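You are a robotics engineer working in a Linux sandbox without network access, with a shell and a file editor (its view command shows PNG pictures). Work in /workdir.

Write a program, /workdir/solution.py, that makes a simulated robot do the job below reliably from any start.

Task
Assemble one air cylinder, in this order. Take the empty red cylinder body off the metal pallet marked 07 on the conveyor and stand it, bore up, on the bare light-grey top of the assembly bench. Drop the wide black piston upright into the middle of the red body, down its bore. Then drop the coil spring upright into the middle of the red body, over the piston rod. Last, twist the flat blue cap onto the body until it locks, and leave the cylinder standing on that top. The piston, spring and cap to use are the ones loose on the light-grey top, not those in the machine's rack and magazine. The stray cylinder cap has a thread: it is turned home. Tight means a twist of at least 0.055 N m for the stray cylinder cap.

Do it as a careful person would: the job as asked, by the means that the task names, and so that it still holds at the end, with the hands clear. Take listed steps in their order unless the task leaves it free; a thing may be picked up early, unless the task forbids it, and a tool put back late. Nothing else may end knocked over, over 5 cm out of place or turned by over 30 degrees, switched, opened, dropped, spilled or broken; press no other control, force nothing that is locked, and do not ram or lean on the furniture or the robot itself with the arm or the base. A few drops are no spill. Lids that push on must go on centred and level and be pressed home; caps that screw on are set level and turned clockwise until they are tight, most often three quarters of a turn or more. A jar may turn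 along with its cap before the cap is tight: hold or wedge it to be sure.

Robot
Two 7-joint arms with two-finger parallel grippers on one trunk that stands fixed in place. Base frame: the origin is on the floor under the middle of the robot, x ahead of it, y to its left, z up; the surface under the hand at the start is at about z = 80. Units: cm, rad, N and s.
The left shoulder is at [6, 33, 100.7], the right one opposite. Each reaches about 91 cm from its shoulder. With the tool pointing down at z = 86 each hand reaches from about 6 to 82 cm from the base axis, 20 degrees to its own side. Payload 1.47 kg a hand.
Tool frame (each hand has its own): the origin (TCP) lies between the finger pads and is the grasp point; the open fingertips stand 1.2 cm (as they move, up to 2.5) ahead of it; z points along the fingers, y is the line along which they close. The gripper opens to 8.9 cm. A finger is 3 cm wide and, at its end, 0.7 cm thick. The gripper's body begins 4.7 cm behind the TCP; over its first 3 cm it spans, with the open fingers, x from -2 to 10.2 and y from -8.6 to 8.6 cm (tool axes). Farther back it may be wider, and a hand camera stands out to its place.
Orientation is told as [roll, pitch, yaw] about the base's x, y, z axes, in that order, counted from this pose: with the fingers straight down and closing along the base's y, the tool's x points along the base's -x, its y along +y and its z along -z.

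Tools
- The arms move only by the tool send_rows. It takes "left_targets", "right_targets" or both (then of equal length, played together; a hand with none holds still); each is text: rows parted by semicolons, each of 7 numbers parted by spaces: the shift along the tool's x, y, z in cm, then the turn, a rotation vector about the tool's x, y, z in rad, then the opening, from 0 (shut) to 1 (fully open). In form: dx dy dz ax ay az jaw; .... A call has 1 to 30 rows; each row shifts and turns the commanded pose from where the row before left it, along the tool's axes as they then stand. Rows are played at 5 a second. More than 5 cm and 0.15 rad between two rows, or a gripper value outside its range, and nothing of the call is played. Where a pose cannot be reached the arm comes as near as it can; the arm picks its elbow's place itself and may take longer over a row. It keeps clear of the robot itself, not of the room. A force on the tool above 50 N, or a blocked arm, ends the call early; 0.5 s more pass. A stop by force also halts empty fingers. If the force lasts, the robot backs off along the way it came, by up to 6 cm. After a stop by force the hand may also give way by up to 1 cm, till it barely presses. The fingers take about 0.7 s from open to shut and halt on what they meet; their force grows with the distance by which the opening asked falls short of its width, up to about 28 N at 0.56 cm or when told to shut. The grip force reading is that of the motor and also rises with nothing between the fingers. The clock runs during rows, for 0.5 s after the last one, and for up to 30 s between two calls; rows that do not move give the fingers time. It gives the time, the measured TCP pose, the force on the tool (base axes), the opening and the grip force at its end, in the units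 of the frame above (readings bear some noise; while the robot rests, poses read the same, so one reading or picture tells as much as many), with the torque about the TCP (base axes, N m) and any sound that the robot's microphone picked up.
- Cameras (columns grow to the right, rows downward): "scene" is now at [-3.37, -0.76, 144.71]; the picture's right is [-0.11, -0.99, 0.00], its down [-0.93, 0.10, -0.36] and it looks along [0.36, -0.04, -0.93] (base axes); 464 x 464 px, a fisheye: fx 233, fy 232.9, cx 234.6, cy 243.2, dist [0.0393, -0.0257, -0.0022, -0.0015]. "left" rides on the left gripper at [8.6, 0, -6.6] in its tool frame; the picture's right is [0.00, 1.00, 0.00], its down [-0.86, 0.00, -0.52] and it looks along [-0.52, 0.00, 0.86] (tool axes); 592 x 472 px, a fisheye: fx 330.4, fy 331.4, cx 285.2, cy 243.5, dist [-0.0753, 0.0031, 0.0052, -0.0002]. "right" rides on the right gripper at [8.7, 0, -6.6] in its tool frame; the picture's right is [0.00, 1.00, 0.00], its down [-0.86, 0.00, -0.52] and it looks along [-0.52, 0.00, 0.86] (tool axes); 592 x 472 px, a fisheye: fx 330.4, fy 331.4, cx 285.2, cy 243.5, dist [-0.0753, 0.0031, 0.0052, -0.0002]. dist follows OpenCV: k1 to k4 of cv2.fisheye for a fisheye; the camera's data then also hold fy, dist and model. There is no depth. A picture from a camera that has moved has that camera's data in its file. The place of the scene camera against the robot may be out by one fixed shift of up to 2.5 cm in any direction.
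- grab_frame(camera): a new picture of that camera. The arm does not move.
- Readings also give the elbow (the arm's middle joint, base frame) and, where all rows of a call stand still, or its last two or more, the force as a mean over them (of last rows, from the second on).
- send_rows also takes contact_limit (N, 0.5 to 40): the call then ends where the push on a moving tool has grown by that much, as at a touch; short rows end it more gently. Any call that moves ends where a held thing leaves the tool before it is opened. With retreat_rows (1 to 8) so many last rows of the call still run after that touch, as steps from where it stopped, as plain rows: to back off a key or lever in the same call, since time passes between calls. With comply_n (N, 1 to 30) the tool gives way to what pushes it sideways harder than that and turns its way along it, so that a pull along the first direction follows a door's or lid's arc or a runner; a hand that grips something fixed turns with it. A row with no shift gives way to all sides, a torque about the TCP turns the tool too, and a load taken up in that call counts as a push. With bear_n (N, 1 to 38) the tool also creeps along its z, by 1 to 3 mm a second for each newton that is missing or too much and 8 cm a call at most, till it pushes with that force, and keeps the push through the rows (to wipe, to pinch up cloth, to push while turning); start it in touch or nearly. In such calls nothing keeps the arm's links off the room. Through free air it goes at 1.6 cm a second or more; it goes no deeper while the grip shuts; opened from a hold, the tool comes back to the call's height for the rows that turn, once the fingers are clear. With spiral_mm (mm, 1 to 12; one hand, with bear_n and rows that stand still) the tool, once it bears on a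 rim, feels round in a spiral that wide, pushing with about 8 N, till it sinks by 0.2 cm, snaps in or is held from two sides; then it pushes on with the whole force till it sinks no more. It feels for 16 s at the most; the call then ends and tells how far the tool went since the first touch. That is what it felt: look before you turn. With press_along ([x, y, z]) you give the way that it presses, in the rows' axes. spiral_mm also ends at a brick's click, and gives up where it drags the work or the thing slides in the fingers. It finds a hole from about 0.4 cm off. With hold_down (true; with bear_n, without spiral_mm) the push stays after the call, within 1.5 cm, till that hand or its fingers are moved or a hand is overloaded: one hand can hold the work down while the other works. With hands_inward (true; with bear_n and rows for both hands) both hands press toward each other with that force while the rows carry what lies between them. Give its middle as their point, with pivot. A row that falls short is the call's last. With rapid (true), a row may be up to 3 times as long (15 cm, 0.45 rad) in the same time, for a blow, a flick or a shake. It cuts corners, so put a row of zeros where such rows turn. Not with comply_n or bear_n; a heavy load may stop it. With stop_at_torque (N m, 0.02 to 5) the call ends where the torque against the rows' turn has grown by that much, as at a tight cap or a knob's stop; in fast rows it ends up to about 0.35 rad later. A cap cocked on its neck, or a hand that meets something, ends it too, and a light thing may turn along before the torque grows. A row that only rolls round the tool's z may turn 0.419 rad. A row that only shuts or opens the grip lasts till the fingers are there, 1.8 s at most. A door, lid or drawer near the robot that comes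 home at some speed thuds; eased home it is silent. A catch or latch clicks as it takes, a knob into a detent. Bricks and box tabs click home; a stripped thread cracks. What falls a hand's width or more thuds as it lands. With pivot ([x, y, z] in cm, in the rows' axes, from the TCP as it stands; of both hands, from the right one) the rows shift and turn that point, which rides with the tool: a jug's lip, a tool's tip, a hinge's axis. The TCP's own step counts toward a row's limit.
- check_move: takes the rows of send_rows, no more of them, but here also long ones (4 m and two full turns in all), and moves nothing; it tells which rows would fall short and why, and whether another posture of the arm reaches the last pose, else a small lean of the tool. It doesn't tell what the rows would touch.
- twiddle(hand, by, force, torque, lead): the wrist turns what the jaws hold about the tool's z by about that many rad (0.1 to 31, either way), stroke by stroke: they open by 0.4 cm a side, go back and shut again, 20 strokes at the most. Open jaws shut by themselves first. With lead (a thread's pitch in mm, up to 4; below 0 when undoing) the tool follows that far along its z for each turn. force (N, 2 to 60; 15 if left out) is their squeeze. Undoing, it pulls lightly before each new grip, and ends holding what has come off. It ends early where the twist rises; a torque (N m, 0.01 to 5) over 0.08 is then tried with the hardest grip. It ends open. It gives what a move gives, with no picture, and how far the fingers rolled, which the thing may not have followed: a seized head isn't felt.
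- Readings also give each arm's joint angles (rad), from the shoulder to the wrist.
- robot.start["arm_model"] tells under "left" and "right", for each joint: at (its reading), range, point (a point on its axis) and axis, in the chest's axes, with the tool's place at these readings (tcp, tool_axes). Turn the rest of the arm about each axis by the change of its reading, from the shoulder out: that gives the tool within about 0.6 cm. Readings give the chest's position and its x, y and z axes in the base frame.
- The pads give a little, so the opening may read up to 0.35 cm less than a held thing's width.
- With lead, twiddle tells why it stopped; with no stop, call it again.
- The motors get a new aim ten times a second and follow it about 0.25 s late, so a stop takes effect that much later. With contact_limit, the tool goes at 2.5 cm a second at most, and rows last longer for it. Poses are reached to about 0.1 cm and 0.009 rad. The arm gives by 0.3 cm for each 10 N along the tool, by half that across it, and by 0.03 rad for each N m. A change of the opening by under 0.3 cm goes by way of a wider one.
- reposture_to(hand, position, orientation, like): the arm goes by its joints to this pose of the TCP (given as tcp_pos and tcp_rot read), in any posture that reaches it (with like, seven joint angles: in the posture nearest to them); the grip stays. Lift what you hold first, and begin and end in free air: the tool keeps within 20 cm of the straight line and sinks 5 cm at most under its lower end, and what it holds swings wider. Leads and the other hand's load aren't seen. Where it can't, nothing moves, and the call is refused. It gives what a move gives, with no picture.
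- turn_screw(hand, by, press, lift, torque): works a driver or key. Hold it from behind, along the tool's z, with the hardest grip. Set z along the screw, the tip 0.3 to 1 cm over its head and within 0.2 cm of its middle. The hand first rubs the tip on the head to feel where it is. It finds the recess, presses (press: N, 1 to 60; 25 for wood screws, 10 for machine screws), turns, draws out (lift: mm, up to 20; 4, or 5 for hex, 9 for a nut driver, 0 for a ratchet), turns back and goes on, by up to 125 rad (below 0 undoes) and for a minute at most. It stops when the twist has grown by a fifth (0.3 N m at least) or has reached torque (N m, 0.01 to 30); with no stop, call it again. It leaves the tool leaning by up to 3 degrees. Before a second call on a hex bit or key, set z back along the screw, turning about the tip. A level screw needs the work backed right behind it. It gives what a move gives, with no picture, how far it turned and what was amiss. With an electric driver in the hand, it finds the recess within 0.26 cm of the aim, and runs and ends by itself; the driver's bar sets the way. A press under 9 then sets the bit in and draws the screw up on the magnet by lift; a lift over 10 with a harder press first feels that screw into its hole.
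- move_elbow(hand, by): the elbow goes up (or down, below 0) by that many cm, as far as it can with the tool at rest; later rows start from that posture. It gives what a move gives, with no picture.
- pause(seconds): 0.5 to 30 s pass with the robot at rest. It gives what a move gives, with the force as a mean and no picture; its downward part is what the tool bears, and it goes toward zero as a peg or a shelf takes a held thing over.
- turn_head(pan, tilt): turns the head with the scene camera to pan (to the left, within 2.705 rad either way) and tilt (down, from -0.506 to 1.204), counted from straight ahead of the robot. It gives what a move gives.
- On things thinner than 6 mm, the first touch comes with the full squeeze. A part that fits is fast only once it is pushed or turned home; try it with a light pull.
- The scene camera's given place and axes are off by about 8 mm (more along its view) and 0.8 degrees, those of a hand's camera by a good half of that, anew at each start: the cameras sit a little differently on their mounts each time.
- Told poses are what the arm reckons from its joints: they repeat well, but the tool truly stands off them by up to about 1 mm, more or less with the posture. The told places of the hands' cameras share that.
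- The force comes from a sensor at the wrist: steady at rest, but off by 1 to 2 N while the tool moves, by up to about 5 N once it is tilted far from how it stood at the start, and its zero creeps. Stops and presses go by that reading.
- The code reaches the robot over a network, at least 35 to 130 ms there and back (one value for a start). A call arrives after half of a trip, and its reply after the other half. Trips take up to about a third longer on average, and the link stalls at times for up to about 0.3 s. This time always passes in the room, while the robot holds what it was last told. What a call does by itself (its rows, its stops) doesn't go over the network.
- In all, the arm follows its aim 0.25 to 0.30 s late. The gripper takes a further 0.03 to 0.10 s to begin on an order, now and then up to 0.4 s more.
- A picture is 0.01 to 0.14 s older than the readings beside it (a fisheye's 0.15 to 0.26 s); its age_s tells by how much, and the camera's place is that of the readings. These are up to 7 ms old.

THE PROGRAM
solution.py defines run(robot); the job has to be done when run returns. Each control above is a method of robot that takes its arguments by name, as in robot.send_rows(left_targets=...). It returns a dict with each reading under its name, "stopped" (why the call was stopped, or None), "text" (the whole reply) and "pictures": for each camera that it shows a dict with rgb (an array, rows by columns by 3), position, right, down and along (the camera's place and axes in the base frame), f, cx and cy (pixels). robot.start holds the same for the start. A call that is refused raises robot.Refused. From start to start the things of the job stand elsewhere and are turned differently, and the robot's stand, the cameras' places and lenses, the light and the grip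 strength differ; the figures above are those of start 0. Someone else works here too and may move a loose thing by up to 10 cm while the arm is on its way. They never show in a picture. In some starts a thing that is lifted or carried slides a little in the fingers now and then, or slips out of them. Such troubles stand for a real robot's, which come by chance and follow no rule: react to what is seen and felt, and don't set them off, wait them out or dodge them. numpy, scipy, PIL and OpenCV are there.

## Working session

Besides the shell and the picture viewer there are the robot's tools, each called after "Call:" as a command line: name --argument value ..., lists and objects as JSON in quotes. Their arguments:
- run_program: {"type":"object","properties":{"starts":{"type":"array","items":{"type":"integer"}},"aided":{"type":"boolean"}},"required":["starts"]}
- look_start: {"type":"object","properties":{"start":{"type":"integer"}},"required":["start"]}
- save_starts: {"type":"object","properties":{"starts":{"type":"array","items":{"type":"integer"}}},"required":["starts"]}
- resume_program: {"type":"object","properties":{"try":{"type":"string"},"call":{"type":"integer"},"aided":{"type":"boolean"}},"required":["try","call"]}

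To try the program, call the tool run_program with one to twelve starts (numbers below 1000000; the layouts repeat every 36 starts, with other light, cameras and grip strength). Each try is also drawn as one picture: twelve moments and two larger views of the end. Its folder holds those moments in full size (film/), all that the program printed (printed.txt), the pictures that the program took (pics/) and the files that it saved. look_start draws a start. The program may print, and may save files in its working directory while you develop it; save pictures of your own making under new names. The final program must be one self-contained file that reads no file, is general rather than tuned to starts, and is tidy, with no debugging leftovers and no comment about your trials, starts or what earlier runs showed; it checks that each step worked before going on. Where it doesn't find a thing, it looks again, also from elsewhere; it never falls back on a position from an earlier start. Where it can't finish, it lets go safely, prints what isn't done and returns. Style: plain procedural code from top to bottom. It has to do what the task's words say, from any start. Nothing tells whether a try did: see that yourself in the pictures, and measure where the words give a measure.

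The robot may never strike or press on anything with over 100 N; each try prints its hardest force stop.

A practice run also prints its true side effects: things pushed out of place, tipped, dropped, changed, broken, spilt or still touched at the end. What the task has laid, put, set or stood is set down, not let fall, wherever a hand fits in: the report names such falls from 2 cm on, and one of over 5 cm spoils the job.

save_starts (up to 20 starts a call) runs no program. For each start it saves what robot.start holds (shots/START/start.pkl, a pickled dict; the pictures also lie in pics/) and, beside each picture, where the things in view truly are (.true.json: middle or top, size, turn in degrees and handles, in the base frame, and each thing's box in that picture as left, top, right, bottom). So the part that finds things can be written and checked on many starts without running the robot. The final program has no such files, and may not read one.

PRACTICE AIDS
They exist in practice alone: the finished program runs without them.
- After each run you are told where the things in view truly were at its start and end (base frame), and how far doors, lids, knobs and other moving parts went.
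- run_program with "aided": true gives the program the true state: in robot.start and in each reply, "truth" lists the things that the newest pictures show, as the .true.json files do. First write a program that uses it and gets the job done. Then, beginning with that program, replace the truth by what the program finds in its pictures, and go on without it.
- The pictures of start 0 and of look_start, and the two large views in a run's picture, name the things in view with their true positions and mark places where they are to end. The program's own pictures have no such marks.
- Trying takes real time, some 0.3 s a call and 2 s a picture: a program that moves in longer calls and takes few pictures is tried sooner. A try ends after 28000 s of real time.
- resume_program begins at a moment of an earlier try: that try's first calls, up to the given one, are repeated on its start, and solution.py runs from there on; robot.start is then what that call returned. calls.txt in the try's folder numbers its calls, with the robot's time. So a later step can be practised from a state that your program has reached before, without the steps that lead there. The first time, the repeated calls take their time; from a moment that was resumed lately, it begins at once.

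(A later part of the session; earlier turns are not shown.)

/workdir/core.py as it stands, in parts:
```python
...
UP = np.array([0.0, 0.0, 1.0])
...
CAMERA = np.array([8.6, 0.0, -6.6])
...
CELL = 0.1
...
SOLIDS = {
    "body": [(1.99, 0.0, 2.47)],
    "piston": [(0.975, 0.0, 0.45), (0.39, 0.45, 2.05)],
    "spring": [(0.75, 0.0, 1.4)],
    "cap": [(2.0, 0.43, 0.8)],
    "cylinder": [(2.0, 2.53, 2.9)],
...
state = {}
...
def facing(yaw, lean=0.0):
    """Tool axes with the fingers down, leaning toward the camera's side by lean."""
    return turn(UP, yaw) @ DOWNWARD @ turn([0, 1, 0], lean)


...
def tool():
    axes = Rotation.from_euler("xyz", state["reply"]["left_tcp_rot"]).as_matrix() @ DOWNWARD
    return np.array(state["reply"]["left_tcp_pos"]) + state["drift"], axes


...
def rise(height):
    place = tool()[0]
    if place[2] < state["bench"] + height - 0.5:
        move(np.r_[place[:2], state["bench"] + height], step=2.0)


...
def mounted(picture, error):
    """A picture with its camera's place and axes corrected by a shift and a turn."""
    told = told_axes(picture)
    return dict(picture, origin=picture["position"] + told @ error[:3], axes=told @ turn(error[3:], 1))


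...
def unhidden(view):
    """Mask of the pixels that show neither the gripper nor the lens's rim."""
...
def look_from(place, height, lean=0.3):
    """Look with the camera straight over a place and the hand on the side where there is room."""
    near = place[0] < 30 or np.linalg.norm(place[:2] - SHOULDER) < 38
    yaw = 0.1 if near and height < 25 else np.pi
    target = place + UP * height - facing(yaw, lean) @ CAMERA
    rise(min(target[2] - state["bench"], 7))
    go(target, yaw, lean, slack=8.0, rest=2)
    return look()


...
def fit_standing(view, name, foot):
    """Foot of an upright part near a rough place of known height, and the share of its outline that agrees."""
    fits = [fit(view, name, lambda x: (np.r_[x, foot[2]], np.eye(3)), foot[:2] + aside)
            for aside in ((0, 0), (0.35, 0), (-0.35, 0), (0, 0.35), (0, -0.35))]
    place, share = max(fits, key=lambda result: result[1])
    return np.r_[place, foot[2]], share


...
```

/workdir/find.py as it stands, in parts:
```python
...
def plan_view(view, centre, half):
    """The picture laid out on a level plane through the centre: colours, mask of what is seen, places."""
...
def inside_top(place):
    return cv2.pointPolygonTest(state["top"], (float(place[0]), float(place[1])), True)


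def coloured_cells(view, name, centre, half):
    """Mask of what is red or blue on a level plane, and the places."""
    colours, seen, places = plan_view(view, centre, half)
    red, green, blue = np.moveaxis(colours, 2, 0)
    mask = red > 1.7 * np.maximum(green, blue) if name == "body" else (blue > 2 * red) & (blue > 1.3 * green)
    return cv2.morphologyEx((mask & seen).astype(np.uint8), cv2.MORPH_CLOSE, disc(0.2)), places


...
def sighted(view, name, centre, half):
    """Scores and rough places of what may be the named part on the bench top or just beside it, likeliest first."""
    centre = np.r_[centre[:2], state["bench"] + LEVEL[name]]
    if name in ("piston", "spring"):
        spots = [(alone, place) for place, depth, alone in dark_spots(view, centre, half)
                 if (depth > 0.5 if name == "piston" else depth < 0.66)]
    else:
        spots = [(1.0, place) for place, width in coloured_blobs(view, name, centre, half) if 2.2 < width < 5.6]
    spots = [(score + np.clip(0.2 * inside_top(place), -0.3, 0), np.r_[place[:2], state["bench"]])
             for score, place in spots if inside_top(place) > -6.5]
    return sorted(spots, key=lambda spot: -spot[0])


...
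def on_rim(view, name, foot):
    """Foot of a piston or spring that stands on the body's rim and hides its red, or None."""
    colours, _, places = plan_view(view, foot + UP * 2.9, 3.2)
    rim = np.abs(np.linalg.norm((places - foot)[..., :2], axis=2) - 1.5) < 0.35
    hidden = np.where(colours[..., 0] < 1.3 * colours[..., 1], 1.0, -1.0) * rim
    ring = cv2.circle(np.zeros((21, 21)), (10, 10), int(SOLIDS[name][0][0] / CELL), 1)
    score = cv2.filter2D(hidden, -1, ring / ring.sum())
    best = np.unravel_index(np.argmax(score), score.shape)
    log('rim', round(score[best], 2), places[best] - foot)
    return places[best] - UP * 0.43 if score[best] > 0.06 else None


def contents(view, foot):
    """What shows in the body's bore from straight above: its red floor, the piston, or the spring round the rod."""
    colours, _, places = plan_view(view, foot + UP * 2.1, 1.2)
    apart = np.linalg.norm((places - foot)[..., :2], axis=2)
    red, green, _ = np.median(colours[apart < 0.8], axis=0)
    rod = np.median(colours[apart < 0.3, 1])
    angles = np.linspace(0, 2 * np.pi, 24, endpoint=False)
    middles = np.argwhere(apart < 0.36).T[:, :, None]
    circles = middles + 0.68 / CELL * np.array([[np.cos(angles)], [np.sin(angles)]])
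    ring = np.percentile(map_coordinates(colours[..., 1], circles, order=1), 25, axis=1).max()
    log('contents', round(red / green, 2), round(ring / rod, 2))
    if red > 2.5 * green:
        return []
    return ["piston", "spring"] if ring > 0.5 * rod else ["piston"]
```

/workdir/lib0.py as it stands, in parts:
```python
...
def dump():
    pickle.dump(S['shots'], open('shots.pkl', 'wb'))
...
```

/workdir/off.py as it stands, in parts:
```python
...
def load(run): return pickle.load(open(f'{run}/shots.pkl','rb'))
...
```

```bash
cd /workdir && cat dbg.py t17.py mk17.py b18.py o10.py; ls runs | tail -30; cat lg.sh
```

```text
import pickle as _pk
np.set_printoptions(precision=3, suppress=True, linewidth=200)
_shots = []
_log = open('log.txt', 'w')
def log(*a): print(*a, file=_log, flush=True)
_last = {}
def tr(tag, *names):
    out = []
    for t in _last.get('truth') or []:
        if any(n in t['name'] for n in names):
            out.append('%s %s yaw %s tilt %s %s' % (t['name'].split()[-1], t['centre'], t.get('yaw'), t.get('tilt'), {k: v for k, v in t.items() if k not in ('name', 'centre', 'yaw', 'tilt', 'foot_top_z', 'size', 'box')} or ''))
    log('   T', tag, ' | '.join(out))
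def true_foot(n):
    for t in _last['truth']:
        if n in t['name']: return np.r_[t['centre'][:2], t['foot_top_z'][0]]
class Spy:
    def __init__(s, r): s.r = r; s.start = r.start; s.Refused = r.Refused; _last['truth'] = r.start.get('truth'); s.n = 0
    def __getattr__(s, k):
        def f(**kw):
            r = getattr(s.r, k)(**kw); s.n += 1
            if r.get('truth') is not None: _last['truth'] = r['truth']
            if k == 'grab_frame':
                import sys
                fr = sys._getframe(2)
                if fr.f_code.co_name == 'look_from': fr = fr.f_back
                _shots.append(dict(tag=fr.f_code.co_name, n=s.n, cam=kw['camera'], pic=dict(r['pictures'][kw['camera']]), r={a: b for a, b in state['reply'].items() if a != 'pictures'}, truth=r.get('truth'), mount=state['mount'], seat=state['seat'], bench=state.get('bench'), held=state.get('held'), top=state.get('top'), body=state.get('body')))
                log('  #%d pic %d %s' % (s.n, len(_shots) - 1, fr.f_code.co_name))
            else:
                h = kw.get('hand') or ('left' if 'left_targets' in kw else 'right' if 'right_targets' in kw else 'left')
                extra = r['text'].split('head pan')[-1].split('\n', 1)[1:]
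                log('  #%d %.1f %s %s' % (s.n, r['time'], k[:4], h[0]), r[h + '_tcp_pos'], r[h + '_tcp_rot'], 'F', r[h + '_force'], 'T', r[h + '_wrist_torque'], 'g', r[h + '_finger_gap'], r[h + '_grip_force'], ' / '.join(extra).replace('\n', ' / ')[:260].replace('the commanded pose is now the measured one', '').replace('the force on the tool changed by as much as was asked; the commanded pose now lies on the row\'s line, as far along as the tool got', 'TOUCH'))
                held = state.get('held')
                for t in r.get('truth') or []:
                    n = t['name'].split()[-1]
                    if n in SOLIDS and 'centre' in t:
                        now = (t['centre'], t.get('tilt', 0))
                        if held and held[0] == n:
                            A = Rotation.from_euler('xyz', r[h + '_tcp_rot']).as_matrix() @ DOWNWARD
                            log('      in hand', n, (A.T @ (np.array(t['centre']) - r[h + '_tcp_pos'])).round(2), 'tilt', t.get('tilt', 0), t['centre'])
                        elif n in _last and (np.abs(np.array(now[0]) - _last[n][0]).max() > 0.15 or abs(now[1] - _last[n][1]) > 3):
                            log('      CHANGED', n, _last[n], now)
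                        _last[n] = now
            return r
        return f
_run = run
def run(robot):
    try:
        _run(Spy(robot))
    finally:
        _pk.dump(_shots, open('shots.pkl', 'wb'))

NAME='spring'
def restore(robot):
    state.update(robot=robot, reply=robot.start, jaw=0.0, mount=np.array([-0.22744965994873864, 0.29716331182001876, -0.34904946687790644, -0.002164444053730009, 0.002520034384466022, -0.005999057590892791]), seat=(np.array([8.657009349115748, 0.006431760178003669, -6.603262152194324]), np.array([[-0.0010512378915129017, -0.8561613054522739, -0.5167075710159024], [0.9999993665535305, -0.0011078667263953457, -0.00019880607259192828], [-0.00040223305856290636, -0.5167074527017923, 0.856161927751399]])), drift=np.zeros(3),
                 bench=80.00420618664249, top=np.array([[53.88999938964844, 23.479999542236328], [53.790000915527344, 23.8799991607666], [53.689998626708984, 24.079999923706055], [53.349998474121094, 24.469999313354492], [53.04999923706055, 24.770000457763672], [52.849998474121094, 24.8700008392334], [51.939998626708984, 24.940000534057617], [48.54999923706055, 24.969999313354492], [43.349998474121094, 24.969999313354492], [30.850000381469727, 24.8700008392334], [20.889999389648438, 24.579999923706055], [20.690000534057617, 24.479999542236328], [20.489999771118164, 24.280000686645508], [20.389999389648438, 24.18000030517578], [20.290000915527344, 23.979999542236328], [19.530000686645508, 22.170000076293945], [19.43000030517578, 21.670000076293945], [19.43000030517578, 13.270000457763672], [19.530000686645508, -33.83000183105469], [51.43000030517578, -33.83000183105469], [51.529998779296875, -32.93000030517578], [53.790000915527344, 5.380000114440918], [53.88999938964844, 14.979999542236328]], np.float32), held=(NAME, np.array([0.7160611855422344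, -0.0, 3.2671320828799453]), GRIP[NAME]["width"]), body=np.array([40.52668916193465, 3.0559659390983285, 80.00420618664249]), spare=np.array([36, -5, 80.0]), blocked=[])
def true(n): return [t for t in _last["truth"] if n in t["name"]][0]
def T():
    b = true("wide-bore")["centre"]
    return [((np.array(t["centre"]) - b).round(1), t.get("tilt")) for t in _last["truth"] if NAME in t["name"] and "centre" in t and "shuttle" not in t["name"]]
def run(robot):
    global enter_bore
    restore(robot); look()
    keep = enter_bore
    drops = [(1.9, 4.3), (1.6, 1), (1.35, 3), (1.1, 5.5), (0.95, 2.0), (2.3, 4.0)]
    def sabotage(name, yaw):
        if not drops: return keep(name, yaw)
        d, a = drops.pop(0)
        carry(state["body"] + UP * 3.05 + turn(UP, a) @ [d, 0, 0], 1.2)
        move(gap=GRIP[NAME]["width"] + 0.7, rest=2); state["held"] = None
        look(); move(); print("dropped", d, T())
        raise RuntimeError("test drop")
    enter_bore = sabotage
    for k in range(2):
        if k == 0:
            try: sabotage(NAME, 1.2)
            except RuntimeError: pass
        let_go(); go_home()
        if persist(NAME, drop_in, NAME): print("done"); break
    let_go(); rise(20)
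import pickle,numpy as np,sys
name,k=sys.argv[1],int(sys.argv[2])
S=pickle.load(open('/workdir/runs/027_start1045/shots.pkl','rb')); s=S[k]
init='''
NAME=%r
def restore(robot):
    state.update(robot=robot, reply=robot.start, jaw=0.0, mount=np.array(%r), seat=(np.array(%r), np.array(%r)), drift=np.zeros(3),
                 bench=%r, top=np.array(%r, np.float32), held=(NAME, np.array(%r), GRIP[NAME]["width"]), body=np.array(%r), spare=np.array([36, -5, 80.0]), blocked=[])
def true(n): return [t for t in _last["truth"] if n in t["name"]][0]
def T():
    b = true("wide-bore")["centre"]
    return [((np.array(t["centre"]) - b).round(1), t.get("tilt")) for t in _last["truth"] if NAME in t["name"] and "centre" in t and "shuttle" not in t["name"]]
''' % (name, s['mount'].tolist(), s['seat'][0].tolist(), s['seat'][1].tolist(), float(s['bench']), s['top'].round(2).tolist(), s['held'][1].tolist(), s['body'].tolist())
open('t17.py','w').write(init+open(sys.argv[3]).read())
def run(robot):
    global enter_bore
    restore(robot); look()
    keep = enter_bore
    drops = [(1.9, 4.3), (1.6, 1), (1.35, 3), (1.1, 5.5), (0.95, 2.0), (2.3, 4.0)]
    def sabotage(name, yaw):
        if not drops: return keep(name, yaw)
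        d, a = drops.pop(0)
        carry(state["body"] + UP * 3.05 + turn(UP, a) @ [d, 0, 0], 1.2)
        move(gap=GRIP[NAME]["width"] + 0.7, rest=2); state["held"] = None
        look(); move(); print("dropped", d, T())
        raise RuntimeError("test drop")
    enter_bore = sabotage
    for k in range(2):
        if k == 0:
            try: sabotage(NAME, 1.2)
            except RuntimeError: pass
        let_go(); go_home()
        if persist(NAME, drop_in, NAME): print("done"); break
    let_go(); rise(20)
import pickle,glob,numpy as np,cv2
exec(open('core.py').read()); exec(open('find.py').read())
L=[]
def log(*a): L.append(a)
def view_of(s):
    state.update(reply=s['r'],drift=np.zeros(3),bench=s['bench'])
    v=mounted(s['pic'],s['mount']); v['tool']=tool(); v['free']=unhidden(v); return v
def truth(s,n): return [t for t in s['truth'] or [] if n in t['name']]
np.set_printoptions(precision=2,suppress=True)
for r,name,key in (('038','piston','wide piston'),('039','spring','coil')):
    for s in pickle.load(open('runs/%s_start1045/shots.pkl'%r,'rb')):
        if s['tag']=='run' and not s['held'] and truth(s,key):
            v=view_of(s); f=fit_standing(v,'body',s['body'])[0]; got=on_rim(v,name,f)
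            print(name,L[-1][1],L[-1][2][:2],'true',(np.array(truth(s,key)[0]['centre'])-truth(s,'wide-bore')[0]['centre']))
sc=[]
for f in glob.glob('runs/02[367]*/shots.pkl'):
    for s in pickle.load(open(f,'rb')):
        b=truth(s,'wide-bore'); c=truth(s,'stray')
        if s['tag']=='inspect' and b and b[0].get('tilt',0)<3 and np.hypot(*(s['pic']['position'][:2]-b[0]['centre'][:2]))<1.6 and (not c or c[0]['centre'][2]<81):
            v=view_of(s); foot=fit_standing(v,'body',np.r_[b[0]['centre'][:2],s['bench']])[0]
            for n in ('piston','spring'): on_rim(v,n,foot); sc.append((L[-1][1],f[5:18],s['n'],n))
sc.sort(reverse=True); print(len(sc),sc[:6])
032_start2020
032_start2021
032_start2022
032_start2023
032_start2024
032_start2025
032_start2026
032_start2027
033_start2028
033_start2029
033_start2030
033_start2031
033_start2032
033_start2033
033_start2034
033_start2035
033_start2036
033_start2037
033_start2038
033_start2039
034_start2033
035_start1045
036_start1045
037_start1045
038_start1045
039_start1045
040_start1045
041_start1045
042_start1045
043_start1045
# lg.sh run [from to]  : compact log
grep -v -E '^  #[0-9]+ [0-9.]+ (send|repo)' runs/$1/log.txt | cut -c1-150 | sed 's/  */ /g' | uniq | awk '{printf "%s%s", $0, (/pic [0-9]/ ? " " : "\n")}'
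```

```bash
cd /workdir && cat runs/043_start1045/printed.txt | head -40; sh lg.sh 043_start1045 | head -120; python3 o10.py
```

```text
dropped 1.9 [(array([-0.8, -1.7,  2. ]), 0)]
While spring: the spring lay loose on the body.
dropped 1.6 [(array([0.9, 1.4, 2. ]), 0)]
While spring: test drop.
While spring: the spring has been moved.
While spring: the spring lay loose on the body.
dropped 1.35 [(array([-1.2,  0.2,  2. ]), 4)]
While spring: test drop.
While spring: the spring lay loose on the body.
dropped 1.1 [(array([ 0.9, -0.7,  2. ]), 4)]
While spring: test drop.
While spring: the spring is not in the fingers.
While spring: the spring is not to be seen on the bench top.
While spring: stopped in row 3 (left hand): the force on the tool passed its limit at 50 N (the readings are from after the stop).
While spring: the spring is not to be seen on the bench top.
While spring: the spring is not to be seen on the bench top.
While spring: the spring is not to be seen on the bench top.
While spring: the spring is not to be seen on the bench top.
While spring: the spring is not to be seen on the bench top.
While spring: the spring is not to be seen on the bench top.
While spring: the spring is not to be seen on the bench top.
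While spring: the spring is not to be seen on the bench top.
While spring: stopped in row 4 (left hand): the force on the tool passed its limit at 50 N (the readings are from after the stop).
While spring: the spring is not to be seen on the bench top.
 #1 127.6 move l [40.88, 3.73, 86.25] [-0.005, 0.0, 1.199] F [0.1, 0.0, 0.6] T [-0.01, 0.02, 0.0] g 1.48 27.9 
 in hand spring [ 0.65 -0.05 2.55] tilt 0 [40.7, 3.1, 83.7]
 #2 pic 0 run  in hand spring [0.63 0.03 2.54] tilt 0 [39.7, 1.5, 83.8]
 in hand spring [0.65 0.05 3.15] tilt 0 [39.7, 1.5, 83.2]
 #5 pic 1 sabotage  #14 pic 2 inspect inspect body [40.573 3.072 80.004] 0.935374149659864
rim 0.17 [-0.8 -1.7 2.9]
own [ 0.011 -0.011 2.974]
TROUBLE the spring lay loose on the body
 in hand spring [-0.07 -0.02 2.23] tilt 0 [39.7, 1.5, 83.2]
 in hand spring [-0.02 -0. 2.18] tilt 0 [39.7, 1.5, 83.9]
 in hand spring [-0.09 0.02 2.2 ] tilt 0 [36.0, -4.9, 83.9]
 in hand spring [0. 0. 2.2] tilt 0 [36.0, -4.9, 81.7]
 in hand spring [-0.08 -0.01 2.25] tilt 0 [36.0, -4.9, 80.7]
 #32 pic 3 inspect inspect body [40.531 3.045 80.004] 0.9358108108108109
rim 0.0 [0. 0.3 2.9]
contents 1.28 0.3
 #34 pic 4 survey  #36 pic 5 survey  #38 pic 6 inspect inspect spring [35.974 -4.998 80.004] 1.0
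grip 1.2 0.7
 #40 pic 7 pick over spring [35.991 -5.032 80.004] 1.0
floor 0.01
own [ 0.772 -0.046 3.264]
 in hand spring [0.71 0.08 2.5 ] tilt 0 [36.0, -4.9, 83.9]
 in hand spring [0.71 0.09 2.55] tilt 0 [42.2, 7.7, 83.8]
 #48 pic 8 hover body [40.549 3.063 80.004] 0.93
 in hand spring [ 0.66 -0.02 2.58] tilt 0 [40.5, 3.2, 83.7]
 in hand spring [0.67 0.06 2.49] tilt 0 [41.4, 4.6, 83.8]
 in hand spring [0.67 0.05 3.09] tilt 0 [41.4, 4.6, 83.2]
 #52 pic 9 sabotage TROUBLE test drop
 #61 pic 10 inspect inspect body [40.559 3.092 80.004] 0.8907849829351536
rim 0.06 [0.9 1.4 2.9]
contents 1.36 0.26
 #63 pic 11 survey  #65 pic 12 survey  #67 pic 13 inspect inspect spring [45.944 -1.089 80.004] 0.35294117647058826
inspect spring [42.213 5.349 80.004] 0.3235294117647059
fallen spring [42.466 5.726 0.533] 0.3 (1.5707963267948966, 0.7, 0.75)
 #69 pic 14 survey  #71 pic 15 survey  #73 pic 16 survey  #75 pic 17 inspect inspect spring [45.998 -0.787 80.004] 0.4411764705882353
inspect spring [41.437 5.689 80.004] 0.4411764705882353
fallen spring [41.361 5.655 1.339] 0.38 (1.5707963267948966, 0.7, 0.75)
 #77 pic 18 inspect inspect spring [41.741 5.216 80.004] 0.5428571428571428
inspect spring [46.556 -1.234 80.004] 0.42857142857142855
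inspect spring [40.719 0.425 80.004] 0.4411764705882353
fallen spring [40.546 0.392 1.683] 0.6 (1.5707963267948966, 0.7, 0.75)
 #79 pic 19 inspect inspect spring [41.227 4.726 80.004] 0.6
 #81 pic 20 inspect grip 1.0 0.7
 #83 pic 21 pick over spring [42.027 4.409 80.004] 0.19
TROUBLE the spring has been moved
 #91 pic 22 inspect inspect body [40.533 3.059 80.004] 0.8771331058020477
rim 0.11 [0.9 1.4 2.9]
own [0.041 0.044 3.025]
TROUBLE the spring lay loose on the body
 in hand spring [-0.01 -0.1 2.29] tilt 0 [41.5, 4.7, 83.2]
 in hand spring [ 0.01 -0.06 2.23] tilt 0 [41.5, 4.6, 83.9]
 in hand spring [ 0.02 -0.05 2.26] tilt 0 [36.0, -4.8, 83.8]
 in hand spring [ 0.01 -0.1 2.25] tilt 0 [36.0, -4.8, 81.8]
 in hand spring [ 0. -0. 2.29] tilt 0 [36.0, -4.9, 80.7]
 #109 pic 23 inspect inspect body [40.531 3.072 80.004] 0.9387755102040817
rim 0.0 [0. 0.3 2.9]
contents 1.27 0.28
 #111 pic 24 survey  #113 pic 25 survey  #115 pic 26 inspect inspect spring [35.963 -4.995 80.004] 1.0
grip 1.2 0.7
 #117 pic 27 pick over spring [35.984 -5.013 80.004] 1.0
floor 0.02
own [ 0.724 -0.02 3.25 ]
 in hand spring [0.64 0.02 2.45] tilt 0 [36.0, -4.9, 83.9]
 in hand spring [0.59 0.01 2.44] tilt 0 [42.3, 7.8, 83.8]
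 #125 pic 28 hover body [40.539 3.062 80.004] 0.93
 in hand spring [0.6 0.01 2.53] tilt 0 [40.6, 3.2, 83.7]
 in hand spring [0.65 0.04 2.54] tilt 0 [39.2, 3.4, 83.7]
 in hand spring [ 0.63 -0.1 3.06] tilt 4 [39.3, 3.4, 83.2]
 #129 pic 29 sabotage TROUBLE test drop
 #138 pic 30 inspect inspect body [40.552 3.079 80.004] 0.8532423208191127
rim 0.11 [-1.3 0.2 2.9]
own [-0.012 -0.038 3.004]
TROUBLE the spring lay loose on the body
 in hand spring [-0.06 0.04 2.27] tilt 1 [39.2, 3.4, 83.2]
 in hand spring [-0.09 0.03 2.2 ] tilt 1 [39.2, 3.4, 83.9]
 in hand spring [-0.15 0.09 2.27] tilt 1 [36.0, -4.9, 83.8]
 in hand spring [-0.11 0.02 2.2 ] tilt 1 [36.0, -4.9, 81.8]
 in hand spring [-0.12 -0.05 2.28] tilt 0 [36.1, -4.9, 80.7]
 #156 pic 31 inspect inspect body [40.532 3.054 80.004] 0.9319727891156463
rim 0.0 [0. 0.3 2.9]
contents 1.33 0.26
 #158 pic 32 survey  #160 pic 33 survey  #162 pic 34 inspect inspect spring [36.02 -5.057 80.004] 1.0
grip 1.2 0.7
 #164 pic 35 pick over spring [36.049 -5.062 80.004] 1.0
floor 0.06
own [ 0.701 -0.039 3.226]
 in hand spring [0.54 0.07 2.52] tilt 0 [36.0, -4.9, 83.9]
 in hand spring [0.51 0.06 2.54] tilt 0 [42.3, 7.9, 83.7]
 #172 pic 36 hover body [40.542 3.054 80.004] 0.93
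 in hand spring [0.49 0. 2.5 ] tilt 0 [40.6, 3.3, 83.7]
 in hand spring [0.48 0.05 2.51] tilt 0 [41.4, 2.5, 83.8]
 in hand spring [0.5 0.01 3.08] tilt 4 [41.4, 2.5, 83.2]
 #176 pic 37 sabotage TROUBLE test drop
 #185 pic 38 inspect inspect body [40.556 3.065 80.004] 0.8839590443686007
rim 0.14 [ 1.8 -1.6 2.9]
 CHANGED body ([40.5, 3.2, 81.2], 0) ([40.9, 2.9, 81.6], 10)
 CHANGED piston ([40.6, 3.2, 81.3], 0) ([41.0, 2.9, 81.7], 10)
 CHANGED spring ([41.4, 2.5, 83.2], 4) ([42.1, 1.9, 83.3], 6)
TROUBLE the spring is not in the fingers
 in hand spring [-0.08 0.53 3.12] tilt 6 [42.1, 1.9, 83.3]
 CHANGED body ([40.9, 2.8, 81.6], 10) ([40.8, 3.0, 81.3], 1)
 CHANGED piston ([41.0, 2.9, 81.7], 10) ([40.8, 3.0, 81.4], 1)
 in hand spring [-0.02 1.03 3.24] tilt 2 [41.7, 2.2, 83.2]
 #197 pic 39 inspect inspect body [40.767 2.886 80.004] 0.8771331058020477
rim 0.06 [ 1.3 -2.1 2.9]
contents 1.28 0.3
 #199 pic 40 survey  #201 pic 41 inspect inspect spring [45.987 -0.935 80.004] 0.42857142857142855
inspect spring [41.577 0.567 80.004] 0.35294117647058826
fallen spring [41.629 0.392 0.285] 0.45 (1.5707963267948966, 0.7, 0.75)
 #203 pic 42 survey  #205 pic 43 survey  #207 pic 44 survey  #209 pic 45 survey  #211 pic 46 inspect inspect spring [46.055 -0.831 80.004] 0.4
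inspect spring [42.559 2.338 80.004] 0.38235294117647056
fallen spring [42.617 2.153 -0.126] 0.52 (1.5707963267948966, 0.7, 0.75)
 #213 pic 47 inspect inspect spring [55.614 24.741 80.004] 0.38235294117647056
inspect spring [51.823 25.984 80.004] 0.5
inspect spring [54.753 24.472 80.004] 0.35294117647058826
fallen spring [55.524 25.489 0.004] 0.55 (1.5707963267948966, 0.7, 0.75)
 #215 pic 48 inspect inspect spring [55.595 25.466 80.004] 0.3235294117647059
inspect spring [58.605 24.739 80.004] 0.42857142857142855
inspect spring [55.505 24.759 80.004] 0.4411764705882353
fallen spring [55.621 25.467 1.58 ] 0.4 (1.5707963267948966, 0.7, 0.75)
piston 0.0 [2.1 2.6] true [-3.3 -5.4 -0.5]
piston 0.35 [-0.9 -1.9] true [-0.8 -1.8  2.3]
piston 0.37 [1.2 1.7] true [0.9 1.3 2.3]
piston 0.46 [-1.  0.] true [-1.3  0.1  2.3]
piston 0.44 [ 0.  -0.7] true [ 0.  -0.7  2.3]
piston 0.42 [0.6 0.1] true [0.6 0.1 2.3]
piston 0.0 [2.1 2.6] true [ 0.  -0.1  0.1]
spring 0.0 [0.  0.3] true [-2.3 -3.3 -0.4]
spring 0.0 [0.  0.3] true [-2.6 -2.5 -0.4]
spring 0.17 [0.9 1.4] true [1.  1.5 2. ]
spring 0.11 [-1.3  0. ] true [-1.1  0.1  2. ]
spring 0.14 [ 0.3 -1.2] true [ 0.3 -1.   2. ]
spring 0.0 [0.  0.3] true [0.2 0.2 0.3]
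532 [(np.float64(0.0), '027_start1045', 98, 'spring'), (np.float64(0.0), '027_start1045', 98, 'piston'), (np.float64(0.0), '027_start1045', 94, 'spring'), (np.float64(0.0), '027_start1045', 94, 'piston'), (np.float64(0.0), '027_start1045', 92, 'spring'), (np.float64(0.0), '027_start1045', 92, 'piston')]
```

```bash
cd /workdir && cat > o11.py <<'E'
import pickle,glob,numpy as np,cv2
exec(open('core.py').read()); exec(open('find.py').read())
L=[]
def log(*a): L.append(a)
def view_of(s):
    state.update(reply=s['r'],drift=np.zeros(3),bench=s['bench'])
    v=mounted(s['pic'],s['mount']); v['tool']=tool(); v['free']=unhidden(v); return v
def truth(s,n): return [t for t in s['truth'] or [] if n in t['name']]
np.set_printoptions(precision=2,suppress=True)
out=[]
for r,name,key in (('043','spring','coil'),('039','spring','coil'),('042','piston','wide piston')):
    for s in pickle.load(open('runs/%s_start1045/shots.pkl'%r,'rb')):
        b=truth(s,'wide-bore'); p=truth(s,key)
        if b and p and not s['held'] and np.hypot(*(s['pic']['position'][:2]-b[0]['centre'][:2]))<1.6 and s['pic']['position'][2]<100 and p[0]['centre'][2]>82.5:
            v=view_of(s); f=fit_standing(v,'body',np.r_[b[0]['centre'][:2],s['bench']])[0]
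            d=np.array(p[0]['centre'])-b[0]['centre']
            out.append((name,{k:v[k] for k in v if k not in SOLIDS},f,d,s['r']))
            print(r,s['n'],name,d)
pickle.dump(out,open('o11.pkl','wb'))
tiles=[]
for name,v,f,d,_ in out[:24]:
    c,_,pl=plan_view(v,f+UP*2.9,3.2)
    tiles.append(cv2.resize(np.clip(c*150,0,255).astype(np.uint8),None,fx=4,fy=4,interpolation=cv2.INTER_CUBIC))
while len(tiles)%6: tiles.append(tiles[0]*0)
cv2.imwrite('v/rim.png',np.vstack([np.hstack(tiles[i:i+6]) for i in range(0,len(tiles),6)])[...,::-1])
E
python3 o11.py
```

```text
043 14 spring [-0.8 -1.7  2. ]
043 61 spring [0.9 1.4 2. ]
043 91 spring [0.9 1.4 2. ]
043 138 spring [-1.2  0.2  2. ]
043 185 spring [ 0.9 -0.7  2. ]
043 197 spring [ 0.9 -0.8  2. ]
043 225 spring [ 0.9 -0.8  2. ]
043 256 spring [ 0.9 -0.8  2. ]
043 284 spring [ 0.9 -0.8  2. ]
043 313 spring [ 0.9 -0.8  2. ]
043 343 spring [ 0.9 -0.8  2. ]
043 371 spring [ 0.9 -0.8  2. ]
043 405 spring [ 0.9 -0.8  2. ]
043 433 spring [ 0.9 -0.8  2. ]
043 463 spring [ 0.9 -0.8  2. ]
043 491 spring [ 0.9 -0.8  2. ]
043 520 spring [ 0.9 -0.8  2. ]
039 110 spring [1.  1.5 2. ]
039 125 spring [-1.1  0.1  2. ]
039 140 spring [ 0.3 -1.   2. ]
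042 13 piston [-0.8 -1.7  2.3]
042 57 piston [0.8 1.4 2.3]
042 101 piston [-1.2  0.3  2.3]
042 145 piston [ 0.8 -0.6  2.3]
042 190 piston [-0.3  0.8  2.3]
```

View /workdir/v/rim.png

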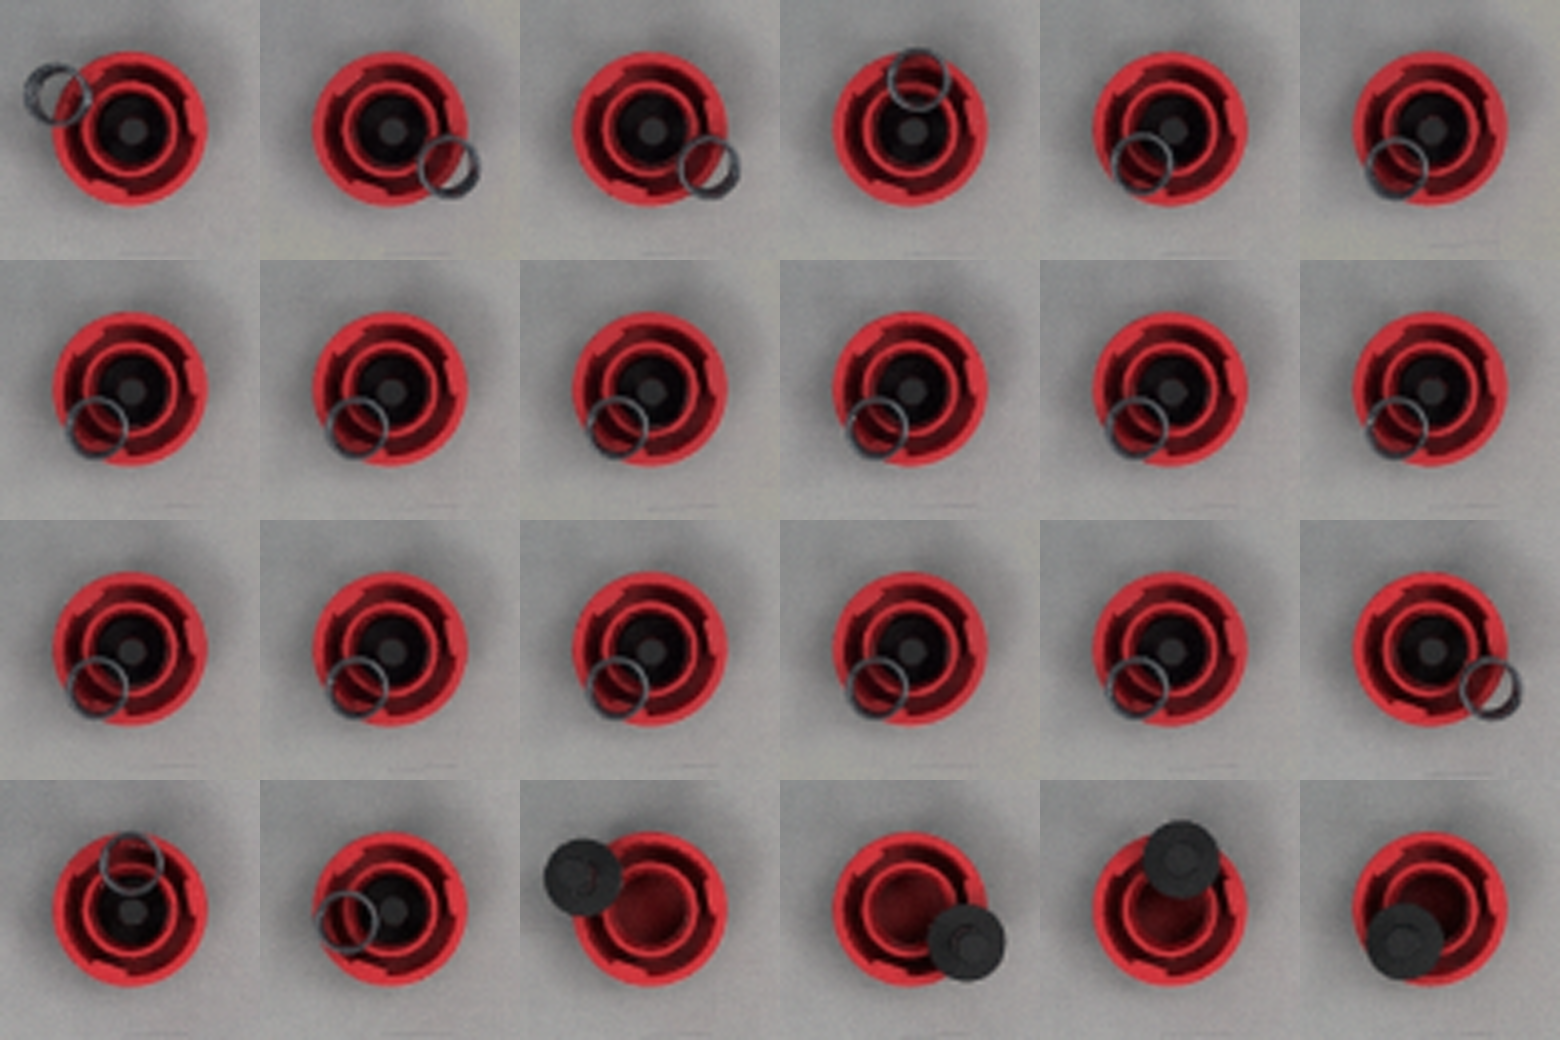

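```bash
cd /workdir && cat > o12.py <<'E'
import pickle,glob,numpy as np,cv2,os
exec(open('core.py').read()); exec(open('find.py').read())
def log(*a): pass
def view_of(s):
    state.update(reply=s['r'],drift=np.zeros(3),bench=s['bench'])
    v=mounted(s['pic'],s['mount']); v['tool']=tool(); v['free']=unhidden(v); return v
def truth(s,n): return [t for t in s['truth'] or [] if n in t['name']]
np.set_printoptions(precision=2,suppress=True)
if not os.path.exists('o12.pkl'):
    neg=[]
    for f in glob.glob('runs/02[367]*/shots.pkl'):
        for s in pickle.load(open(f,'rb')):
            b=truth(s,'wide-bore'); c=truth(s,'stray')
            if s['tag']=='inspect' and b and b[0].get('tilt',0)<3 and np.hypot(*(s['pic']['position'][:2]-b[0]['centre'][:2]))<1.6 and (not c or c[0]['centre'][2]<81):
                v=view_of(s); foot=fit_standing(v,'body',np.r_[b[0]['centre'][:2],s['bench']])[0]
                c,_,pl=plan_view(v,foot+UP*2.9,3.2); neg.append((f[5:18],s['n'],c))
    pos=[]
    for name,v,f,d,_ in pickle.load(open('o11.pkl','rb')):
        c,_,pl=plan_view(v,f+UP*2.9,3.2); pos.append((name,d,c))
    pickle.dump((pos,neg),open('o12.pkl','wb'))
pos,neg=pickle.load(open('o12.pkl','rb'))
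span=np.arange(-32,33)*0.1; near=np.stack(np.broadcast_arrays(span[:,None],span[None]),-1); apart=np.linalg.norm(near,axis=2)
def score(c,name):
    grey=np.clip(c[...,1]/c[...,0],0,0.9)
    rim=np.abs(apart-1.5)<0.35
    hidden=np.maximum(grey-0.5,0)*rim
    ring=cv2.circle(np.zeros((21,21)),(10,10),int(SOLIDS[name][0][0]/CELL),1)
    s=cv2.filter2D(hidden,-1,ring/ring.sum())*(apart<2.0)
    b=np.unravel_index(np.argmax(s),s.shape); return s[b],near[b]
def score2(c,name):
    grey=np.clip(c[...,1]/c[...,0],0.3,0.9)
    rim=np.abs(apart-1.5)<0.38
    R=SOLIDS[name][0][0]
    k=apart[20:45,20:45]
    ring=(np.abs(k-R+0.08)<0.08)*1.0; out=(np.abs(k-R-0.2)<0.08)*1.0
    s=cv2.filter2D((grey-0.3)*rim,-1,ring/ring.sum()-out/out.sum())*(apart<2.1)
    b=np.unravel_index(np.argmax(s),s.shape); return s[b],near[b]
for f in (score,score2):
    for name,d,c in pos:
        s,p=f(c,name); print(name,round(s,3),p,d[:2],round(np.linalg.norm(p-d[:2]),2))
    for name in ('spring','piston'):
        print(name,sorted([(round(f(c,name)[0],3),r,n) for r,n,c in neg],reverse=True)[:4])
E
python3 o12.py
```

```text
spring 0.135 [-0.8 -1.7] [-0.8 -1.7] 0.0
spring 0.08 [0.8 1.4] [0.9 1.4] 0.1
spring 0.086 [0.9 1.4] [0.9 1.4] 0.0
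spring 0.119 [-1.3  0.2] [-1.2  0.2] 0.1
spring 0.166 [ 0.9 -0.7] [ 0.9 -0.7] 0.0
spring 0.112 [ 1.  -0.8] [ 0.9 -0.8] 0.1
spring 0.112 [ 1.  -0.8] [ 0.9 -0.8] 0.1
spring 0.088 [ 1.  -0.8] [ 0.9 -0.8] 0.1
spring 0.092 [ 1.  -0.8] [ 0.9 -0.8] 0.1
spring 0.087 [ 1.  -0.8] [ 0.9 -0.8] 0.1
spring 0.097 [ 1.  -0.8] [ 0.9 -0.8] 0.1
spring 0.092 [ 1.  -0.8] [ 0.9 -0.8] 0.1
spring 0.093 [ 1.  -0.8] [ 0.9 -0.8] 0.1
spring 0.087 [ 0.9 -0.9] [ 0.9 -0.8] 0.1
spring 0.081 [ 1.1 -0.9] [ 0.9 -0.8] 0.22
spring 0.082 [ 1.1 -0.9] [ 0.9 -0.8] 0.22
spring 0.09 [ 1.  -0.8] [ 0.9 -0.8] 0.1
spring 0.117 [0.9 1.5] [1.  1.5] 0.1
spring 0.141 [-1.2  0. ] [-1.1  0.1] 0.14
spring 0.144 [ 0.4 -1.1] [ 0.3 -1. ] 0.14
piston 0.141 [-0.3 -0.9] [-0.8 -1.7] 0.94
piston 0.171 [0.5 0.8] [0.8 1.4] 0.67
piston 0.212 [-0.9  0.2] [-1.2  0.3] 0.32
piston 0.216 [ 0.7 -0.6] [ 0.8 -0.6] 0.1
piston 0.216 [-0.3  0.8] [-0.3  0.8] 0.0
spring [(np.float64(0.001), '027_start1041', 165), (np.float64(0.0), '027_start1045', 98), (np.float64(0.0), '027_start1045', 94), (np.float64(0.0), '027_start1045', 92)]
piston [(np.float64(0.001), '027_start1041', 165), (np.float64(0.0), '027_start1045', 98), (np.float64(0.0), '027_start1045', 94), (np.float64(0.0), '027_start1045', 92)]
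spring 0.187 [-0.8 -1.7] [-0.8 -1.7] 0.0
spring 0.184 [0.9 1.4] [0.9 1.4] 0.0
spring 0.19 [0.9 1.4] [0.9 1.4] 0.0
spring 0.219 [-1.3  0.2] [-1.2  0.2] 0.1
spring 0.284 [ 0.9 -0.7] [ 0.9 -0.7] 0.0
spring 0.222 [ 0.9 -0.8] [ 0.9 -0.8] 0.0
spring 0.217 [ 0.9 -0.8] [ 0.9 -0.8] 0.0
spring 0.198 [ 0.9 -0.8] [ 0.9 -0.8] 0.0
spring 0.196 [ 0.9 -0.8] [ 0.9 -0.8] 0.0
spring 0.199 [ 0.9 -0.8] [ 0.9 -0.8] 0.0
spring 0.212 [ 0.9 -0.8] [ 0.9 -0.8] 0.0
spring 0.203 [ 0.9 -0.8] [ 0.9 -0.8] 0.0
spring 0.201 [ 0.9 -0.8] [ 0.9 -0.8] 0.0
spring 0.196 [ 0.9 -0.8] [ 0.9 -0.8] 0.0
spring 0.194 [ 1.  -0.8] [ 0.9 -0.8] 0.1
spring 0.193 [ 0.9 -0.8] [ 0.9 -0.8] 0.0
spring 0.204 [ 0.9 -0.8] [ 0.9 -0.8] 0.0
spring 0.204 [0.9 1.5] [1.  1.5] 0.1
spring 0.239 [-1.2  0. ] [-1.1  0.1] 0.14
spring 0.285 [ 0.3 -1.1] [ 0.3 -1. ] 0.1
piston 0.198 [-0.5 -0.8] [-0.8 -1.7] 0.95
piston 0.227 [0.5 0.8] [0.8 1.4] 0.67
piston 0.295 [-0.9  0.2] [-1.2  0.3] 0.32
piston 0.321 [ 0.7 -0.6] [ 0.8 -0.6] 0.1
piston 0.31 [-0.3  0.8] [-0.3  0.8] 0.0
spring [(np.float64(0.033), '027_start1041', 165), (np.float64(0.029), '027_start1041', 167), (np.float64(0.029), '027_start1041', 69), (np.float64(0.029), '027_start1041', 67)]
piston [(np.float64(0.03), '027_start1041', 165), (np.float64(0.028), '027_start1041', 167), (np.float64(0.028), '027_start1041', 69), (np.float64(0.026), '027_start1041', 171)]
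```

```bash
cd /workdir && cat >> o12.py <<'E'
print('-----')
def score3(c,name,off,wo):
    grey=np.clip(c[...,1]/c[...,0],0.3,0.9)
    rim=np.abs(apart-1.5)<0.38
    R=SOLIDS[name][0][0]
    k=apart[20:45,20:45]
    ring=((k<R)&(k>(0.59 if name=='spring' else 0)))*1.0; out=(np.abs(k-R-0.2)<0.08)*1.0
    s=cv2.filter2D((grey-off)*rim,-1,ring/ring.sum()-wo*out/out.sum())*(apart<2.1)
    b=np.unravel_index(np.argmax(s),s.shape); return s[b],near[b]
for off in (0.3,0.4,0.5):
  for wo in (0,0.5,1):
    for nm in ('spring','piston'):
        r=[(score3(c,name,off,wo),d) for name,d,c in pos if name==nm]
        print(off,wo,nm,'min %.3f'%min(x[0][0] for x in r),'err',np.array([np.linalg.norm(x[0][1]-x[1][:2]) for x in r])[-5:],'%.2f'%max(np.linalg.norm(x[0][1]-x[1][:2]) for x in r),'neg %.3f'%max(score3(c,nm,off,wo)[0] for _,_,c in neg))
E
python3 o12.py | sed -n '/-----/,$p'
```

```text
-----
0.3 0 spring min 0.185 err [0.   0.   0.1  0.14 0.1 ] 0.14 neg 0.048
0.3 0 piston min 0.234 err [0.32 0.22 0.   0.1  0.22] 0.32 neg 0.024
0.3 0.5 spring min 0.184 err [0.   0.   0.1  0.14 0.1 ] 0.14 neg 0.040
0.3 0.5 piston min 0.234 err [0.32 0.22 0.   0.1  0.22] 0.32 neg 0.020
0.3 1 spring min 0.184 err [0.   0.   0.1  0.14 0.1 ] 0.14 neg 0.033
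0.3 1 piston min 0.234 err [0.32 0.22 0.   0.1  0.22] 0.32 neg 0.017
0.4 0 spring min 0.141 err [0.   0.   0.1  0.14 0.1 ] 0.14 neg 0.000
0.4 0 piston min 0.191 err [0.1 0.  0.  0.1 0.1] 0.10 neg 0.000
0.4 0.5 spring min 0.155 err [0.   0.   0.1  0.14 0.1 ] 0.14 neg 0.021
0.4 0.5 piston min 0.201 err [0.1 0.  0.  0.1 0.1] 0.10 neg 0.039
0.4 1 spring min 0.168 err [0.   0.   0.1  0.14 0.1 ] 0.14 neg 0.042
0.4 1 piston min 0.212 err [0.1 0.  0.  0.1 0.1] 0.10 neg 0.077
0.5 0 spring min 0.092 err [0.14 0.1  0.1  0.14 0.1 ] 0.14 neg 0.000
0.5 0 piston min 0.149 err [0.  0.  0.  0.1 0. ] 0.10 neg 0.000
0.5 0.5 spring min 0.119 err [0.1  0.1  0.1  0.14 0.1 ] 0.14 neg 0.042
0.5 0.5 piston min 0.170 err [0.  0.  0.  0.1 0. ] 0.10 neg 0.077
0.5 1 spring min 0.147 err [0.1  0.1  0.1  0.14 0.1 ] 0.14 neg 0.084
0.5 1 piston min 0.191 err [0.   0.   0.22 0.1  0.  ] 0.22 neg 0.155
```

```bash
cd /workdir && python3 - <<'E'
import re
f=open('find.py').read()
old=f[f.index('    rim = np.abs(np.linalg.norm((places - foot)[..., :2], axis=2) - 1.5) < 0.35'):f.index('    best = np.unravel_index(np.argmax(score), score.shape)')]
new='''    apart = np.linalg.norm((places - foot)[..., :2], axis=2)
    grey = (np.clip(colours[..., 1] / colours[..., 0], 0.3, 0.9) - 0.4) * (np.abs(apart - 1.5) < 0.38)
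    shape = (apart < SOLIDS[name][0][0]) & (apart >= (0.59 if name == "spring" else 0))
    score = cv2.filter2D(grey, -1, shape / shape.sum()) * (apart < 2.1)
'''
f=f.replace(old,new)
f=f.replace('''             for score, place in spots if inside_top(place) > -6.5]''','''             for score, place in spots if inside_top(place) > -6.5 and place[1] < conveyor_side() + 0.5]''')
f=f.replace('''def coloured_cells(''','''def conveyor_side():
    """The y of the top's edge along the conveyor."""
    return state["top"][:, 1].max()


def coloured_cells(''')
open('find.py','w').write(f)
c=open('core.py').read()
c=c.replace('''    rise(min(target[2] - state["bench"], 7))
''','''    if target[2] < state["bench"] + 18:
        target[1] = min(target[1], conveyor_side() - 2.0)
    rise(min(target[2] - state["bench"], 7))
''')
c=c.replace('"""Look with the camera straight over a place and the hand on the side where there is room."""','"""Look with the camera over a place and the hand on the side where there is room, clear of the conveyor."""')
open('core.py','w').write(c)
E
python3 o10.py; python3 - <<'E'
import numpy as np
exec(open('/workdir/core.py').read())
for h,l in ((16,.3),(18,.3),(30,.4),(34,.4)): print(h, UP*h-facing(np.pi,l)@CAMERA)
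E
python3 mk17.py spring 23 b18.py; cat core.py find.py main.py t17.py dbg.py > solution.py; python3 -m py_compile solution.py
```

```text
piston -0.0 [-3.2 -3.2] true [-3.3 -5.4 -0.5]
piston 0.18 [-0.7 -1.7] true [-0.8 -1.8  2.3]
piston 0.23 [0.8 1.2] true [0.9 1.3 2.3]
piston 0.24 [-1.3  0.1] true [-1.3  0.1  2.3]
piston 0.15 [ 0.  -0.7] true [ 0.  -0.7  2.3]
piston 0.13 [0.7 0.1] true [0.6 0.1 2.3]
piston 0.0 [-3.2 -3.2] true [ 0.  -0.1  0.1]
spring 0.0 [0.2 0.2] true [-2.3 -3.3 -0.4]
spring 0.0 [0.  0.3] true [-2.6 -2.5 -0.4]
spring 0.16 [0.9 1.5] true [1.  1.5 2. ]
spring 0.18 [-1.2  0. ] true [-1.1  0.1  2. ]
spring 0.22 [ 0.3 -1.1] true [ 0.3 -1.   2. ]
spring 0.0 [0.  0.2] true [0.2 0.2 0.3]
532 [(np.float64(0.0), '027_start1045', 98, 'spring'), (np.float64(0.0), '027_start1045', 98, 'piston'), (np.float64(0.0), '027_start1045', 94, 'spring'), (np.float64(0.0), '027_start1045', 94, 'piston'), (np.float64(0.0), '027_start1045', 92, 'spring'), (np.float64(-0.0), '027_start1045', 92, 'piston')]
16 [-6.26546044e+00  7.67297608e-16  7.15330539e+00]
18 [-6.26546044e+00  7.67297608e-16  9.15330539e+00]
30 [-5.35096349e+00  6.55304031e-16  2.05719997e+01]
34 [-5.35096349e+00  6.55304031e-16  2.45719997e+01]
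```

Call:
resume_program --try "027_start1045" --call 86 --aided true

```text
start 1045: the program ran to its end; ended at 538 s after 275 calls; force stops 0; side effects: none; picture: runs/044_start1045/film.png
truly, at the start (base frame, cm): wide-bore cylinder body middle [64.8, 36.5, 98.1], turned -78.0 degrees; bench top top [36.5, -37.3, 80.0], turned -90.0 degrees; wide piston middle [43.9, 11.2, 81.0], turned 154.0 degrees; coil spring middle [39.8, -14.1, 80.7], turned 161.0 degrees; stray cylinder cap middle [48.5, -2.3, 80.4], turned -90.0 degrees
truly, at the end (base frame, cm): wide-bore cylinder body middle [40.5, 3.2, 81.2], turned -78.0 degrees; bench top top [36.5, -37.3, 80.0], turned -90.0 degrees; wide piston middle [40.6, 3.3, 81.3], turned 146.0 degrees; coil spring middle [40.5, 3.4, 81.5], turned 171.0 degrees; stray cylinder cap middle [48.5, -2.3, 80.4], turned -90.0 degrees; gauge lever middle [60.6, -47.3, 94.0], turned to -0.0 degrees (shut 0.0, open 55.0); right plug front thumb screw middle [63.4, -18.8, 86.0], turned to 0.0 degrees (shut 0.0, open 270.0); right signal plug middle [65.7, -18.8, 85.1], turned -90.0 degrees; right signal cable middle [69.1, -16.1, 86.2]; right plug rear thumb screw middle [68.0, -18.8, 86.0], turned to 0.0 degrees (shut 0.0, open 270.0); gauge zero key middle [66.0, -51.7, 96.1], slid to -0.0 (shut 0.0, open 0.3)
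truly, parts that move: left plug rear thumb screw turns from 0 (shut) to 270 (open) degrees: 0 at the start, 0 to 0 on the way, 0 at the end; right plug front thumb screw turns from 0 (shut) to 270 (open) degrees: 0 at the start, 0 to 0 on the way, 0 at the end; right plug rear thumb screw turns from 0 (shut) to 270 (open) degrees: 0 at the start, 0 to 0 on the way, 0 at the end; gauge lever turns from 0 (shut) to 55 (open) degrees: -0 at the start, -0 to -0 on the way, -0 at the end; gauge zero key slides from 0 (shut) to 3 (open) mm: -0 at the start, -0 to -0 on the way, -0 at the end; left plug front thumb screw turns from 0 (shut) to 270 (open) degrees: 0 at the start, 0 to 0 on the way, 0 at the end
dropped 1.9 [(array([-0.8, -1.7,  2. ]), 0)]
While spring: the spring lay loose on the body.
dropped 1.6 [(array([0.9, 1.4, 2. ]), 0)]
While spring: test drop.
While spring: the spring lay loose on the body.
dropped 1.35 [(array([-1.1,  0.2,  2. ]), 4)]
While spring: test drop.
While spring: the spring lay loose on the body.
dropped 1.1 [(array([ 0.8, -0.7,  2. ]), 4)]
While spring: test drop.
While spring: the spring lay loose on the body.
dropped 0.95 [(array([-0.4,  0.8,  2. ]), 0)]
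While spring: test drop.
While spring: the spring lay loose on the body.
dropped 2.3 [(array([-2.6, -3.2, -0.5]), 0)]
While spring: test drop.
done
```

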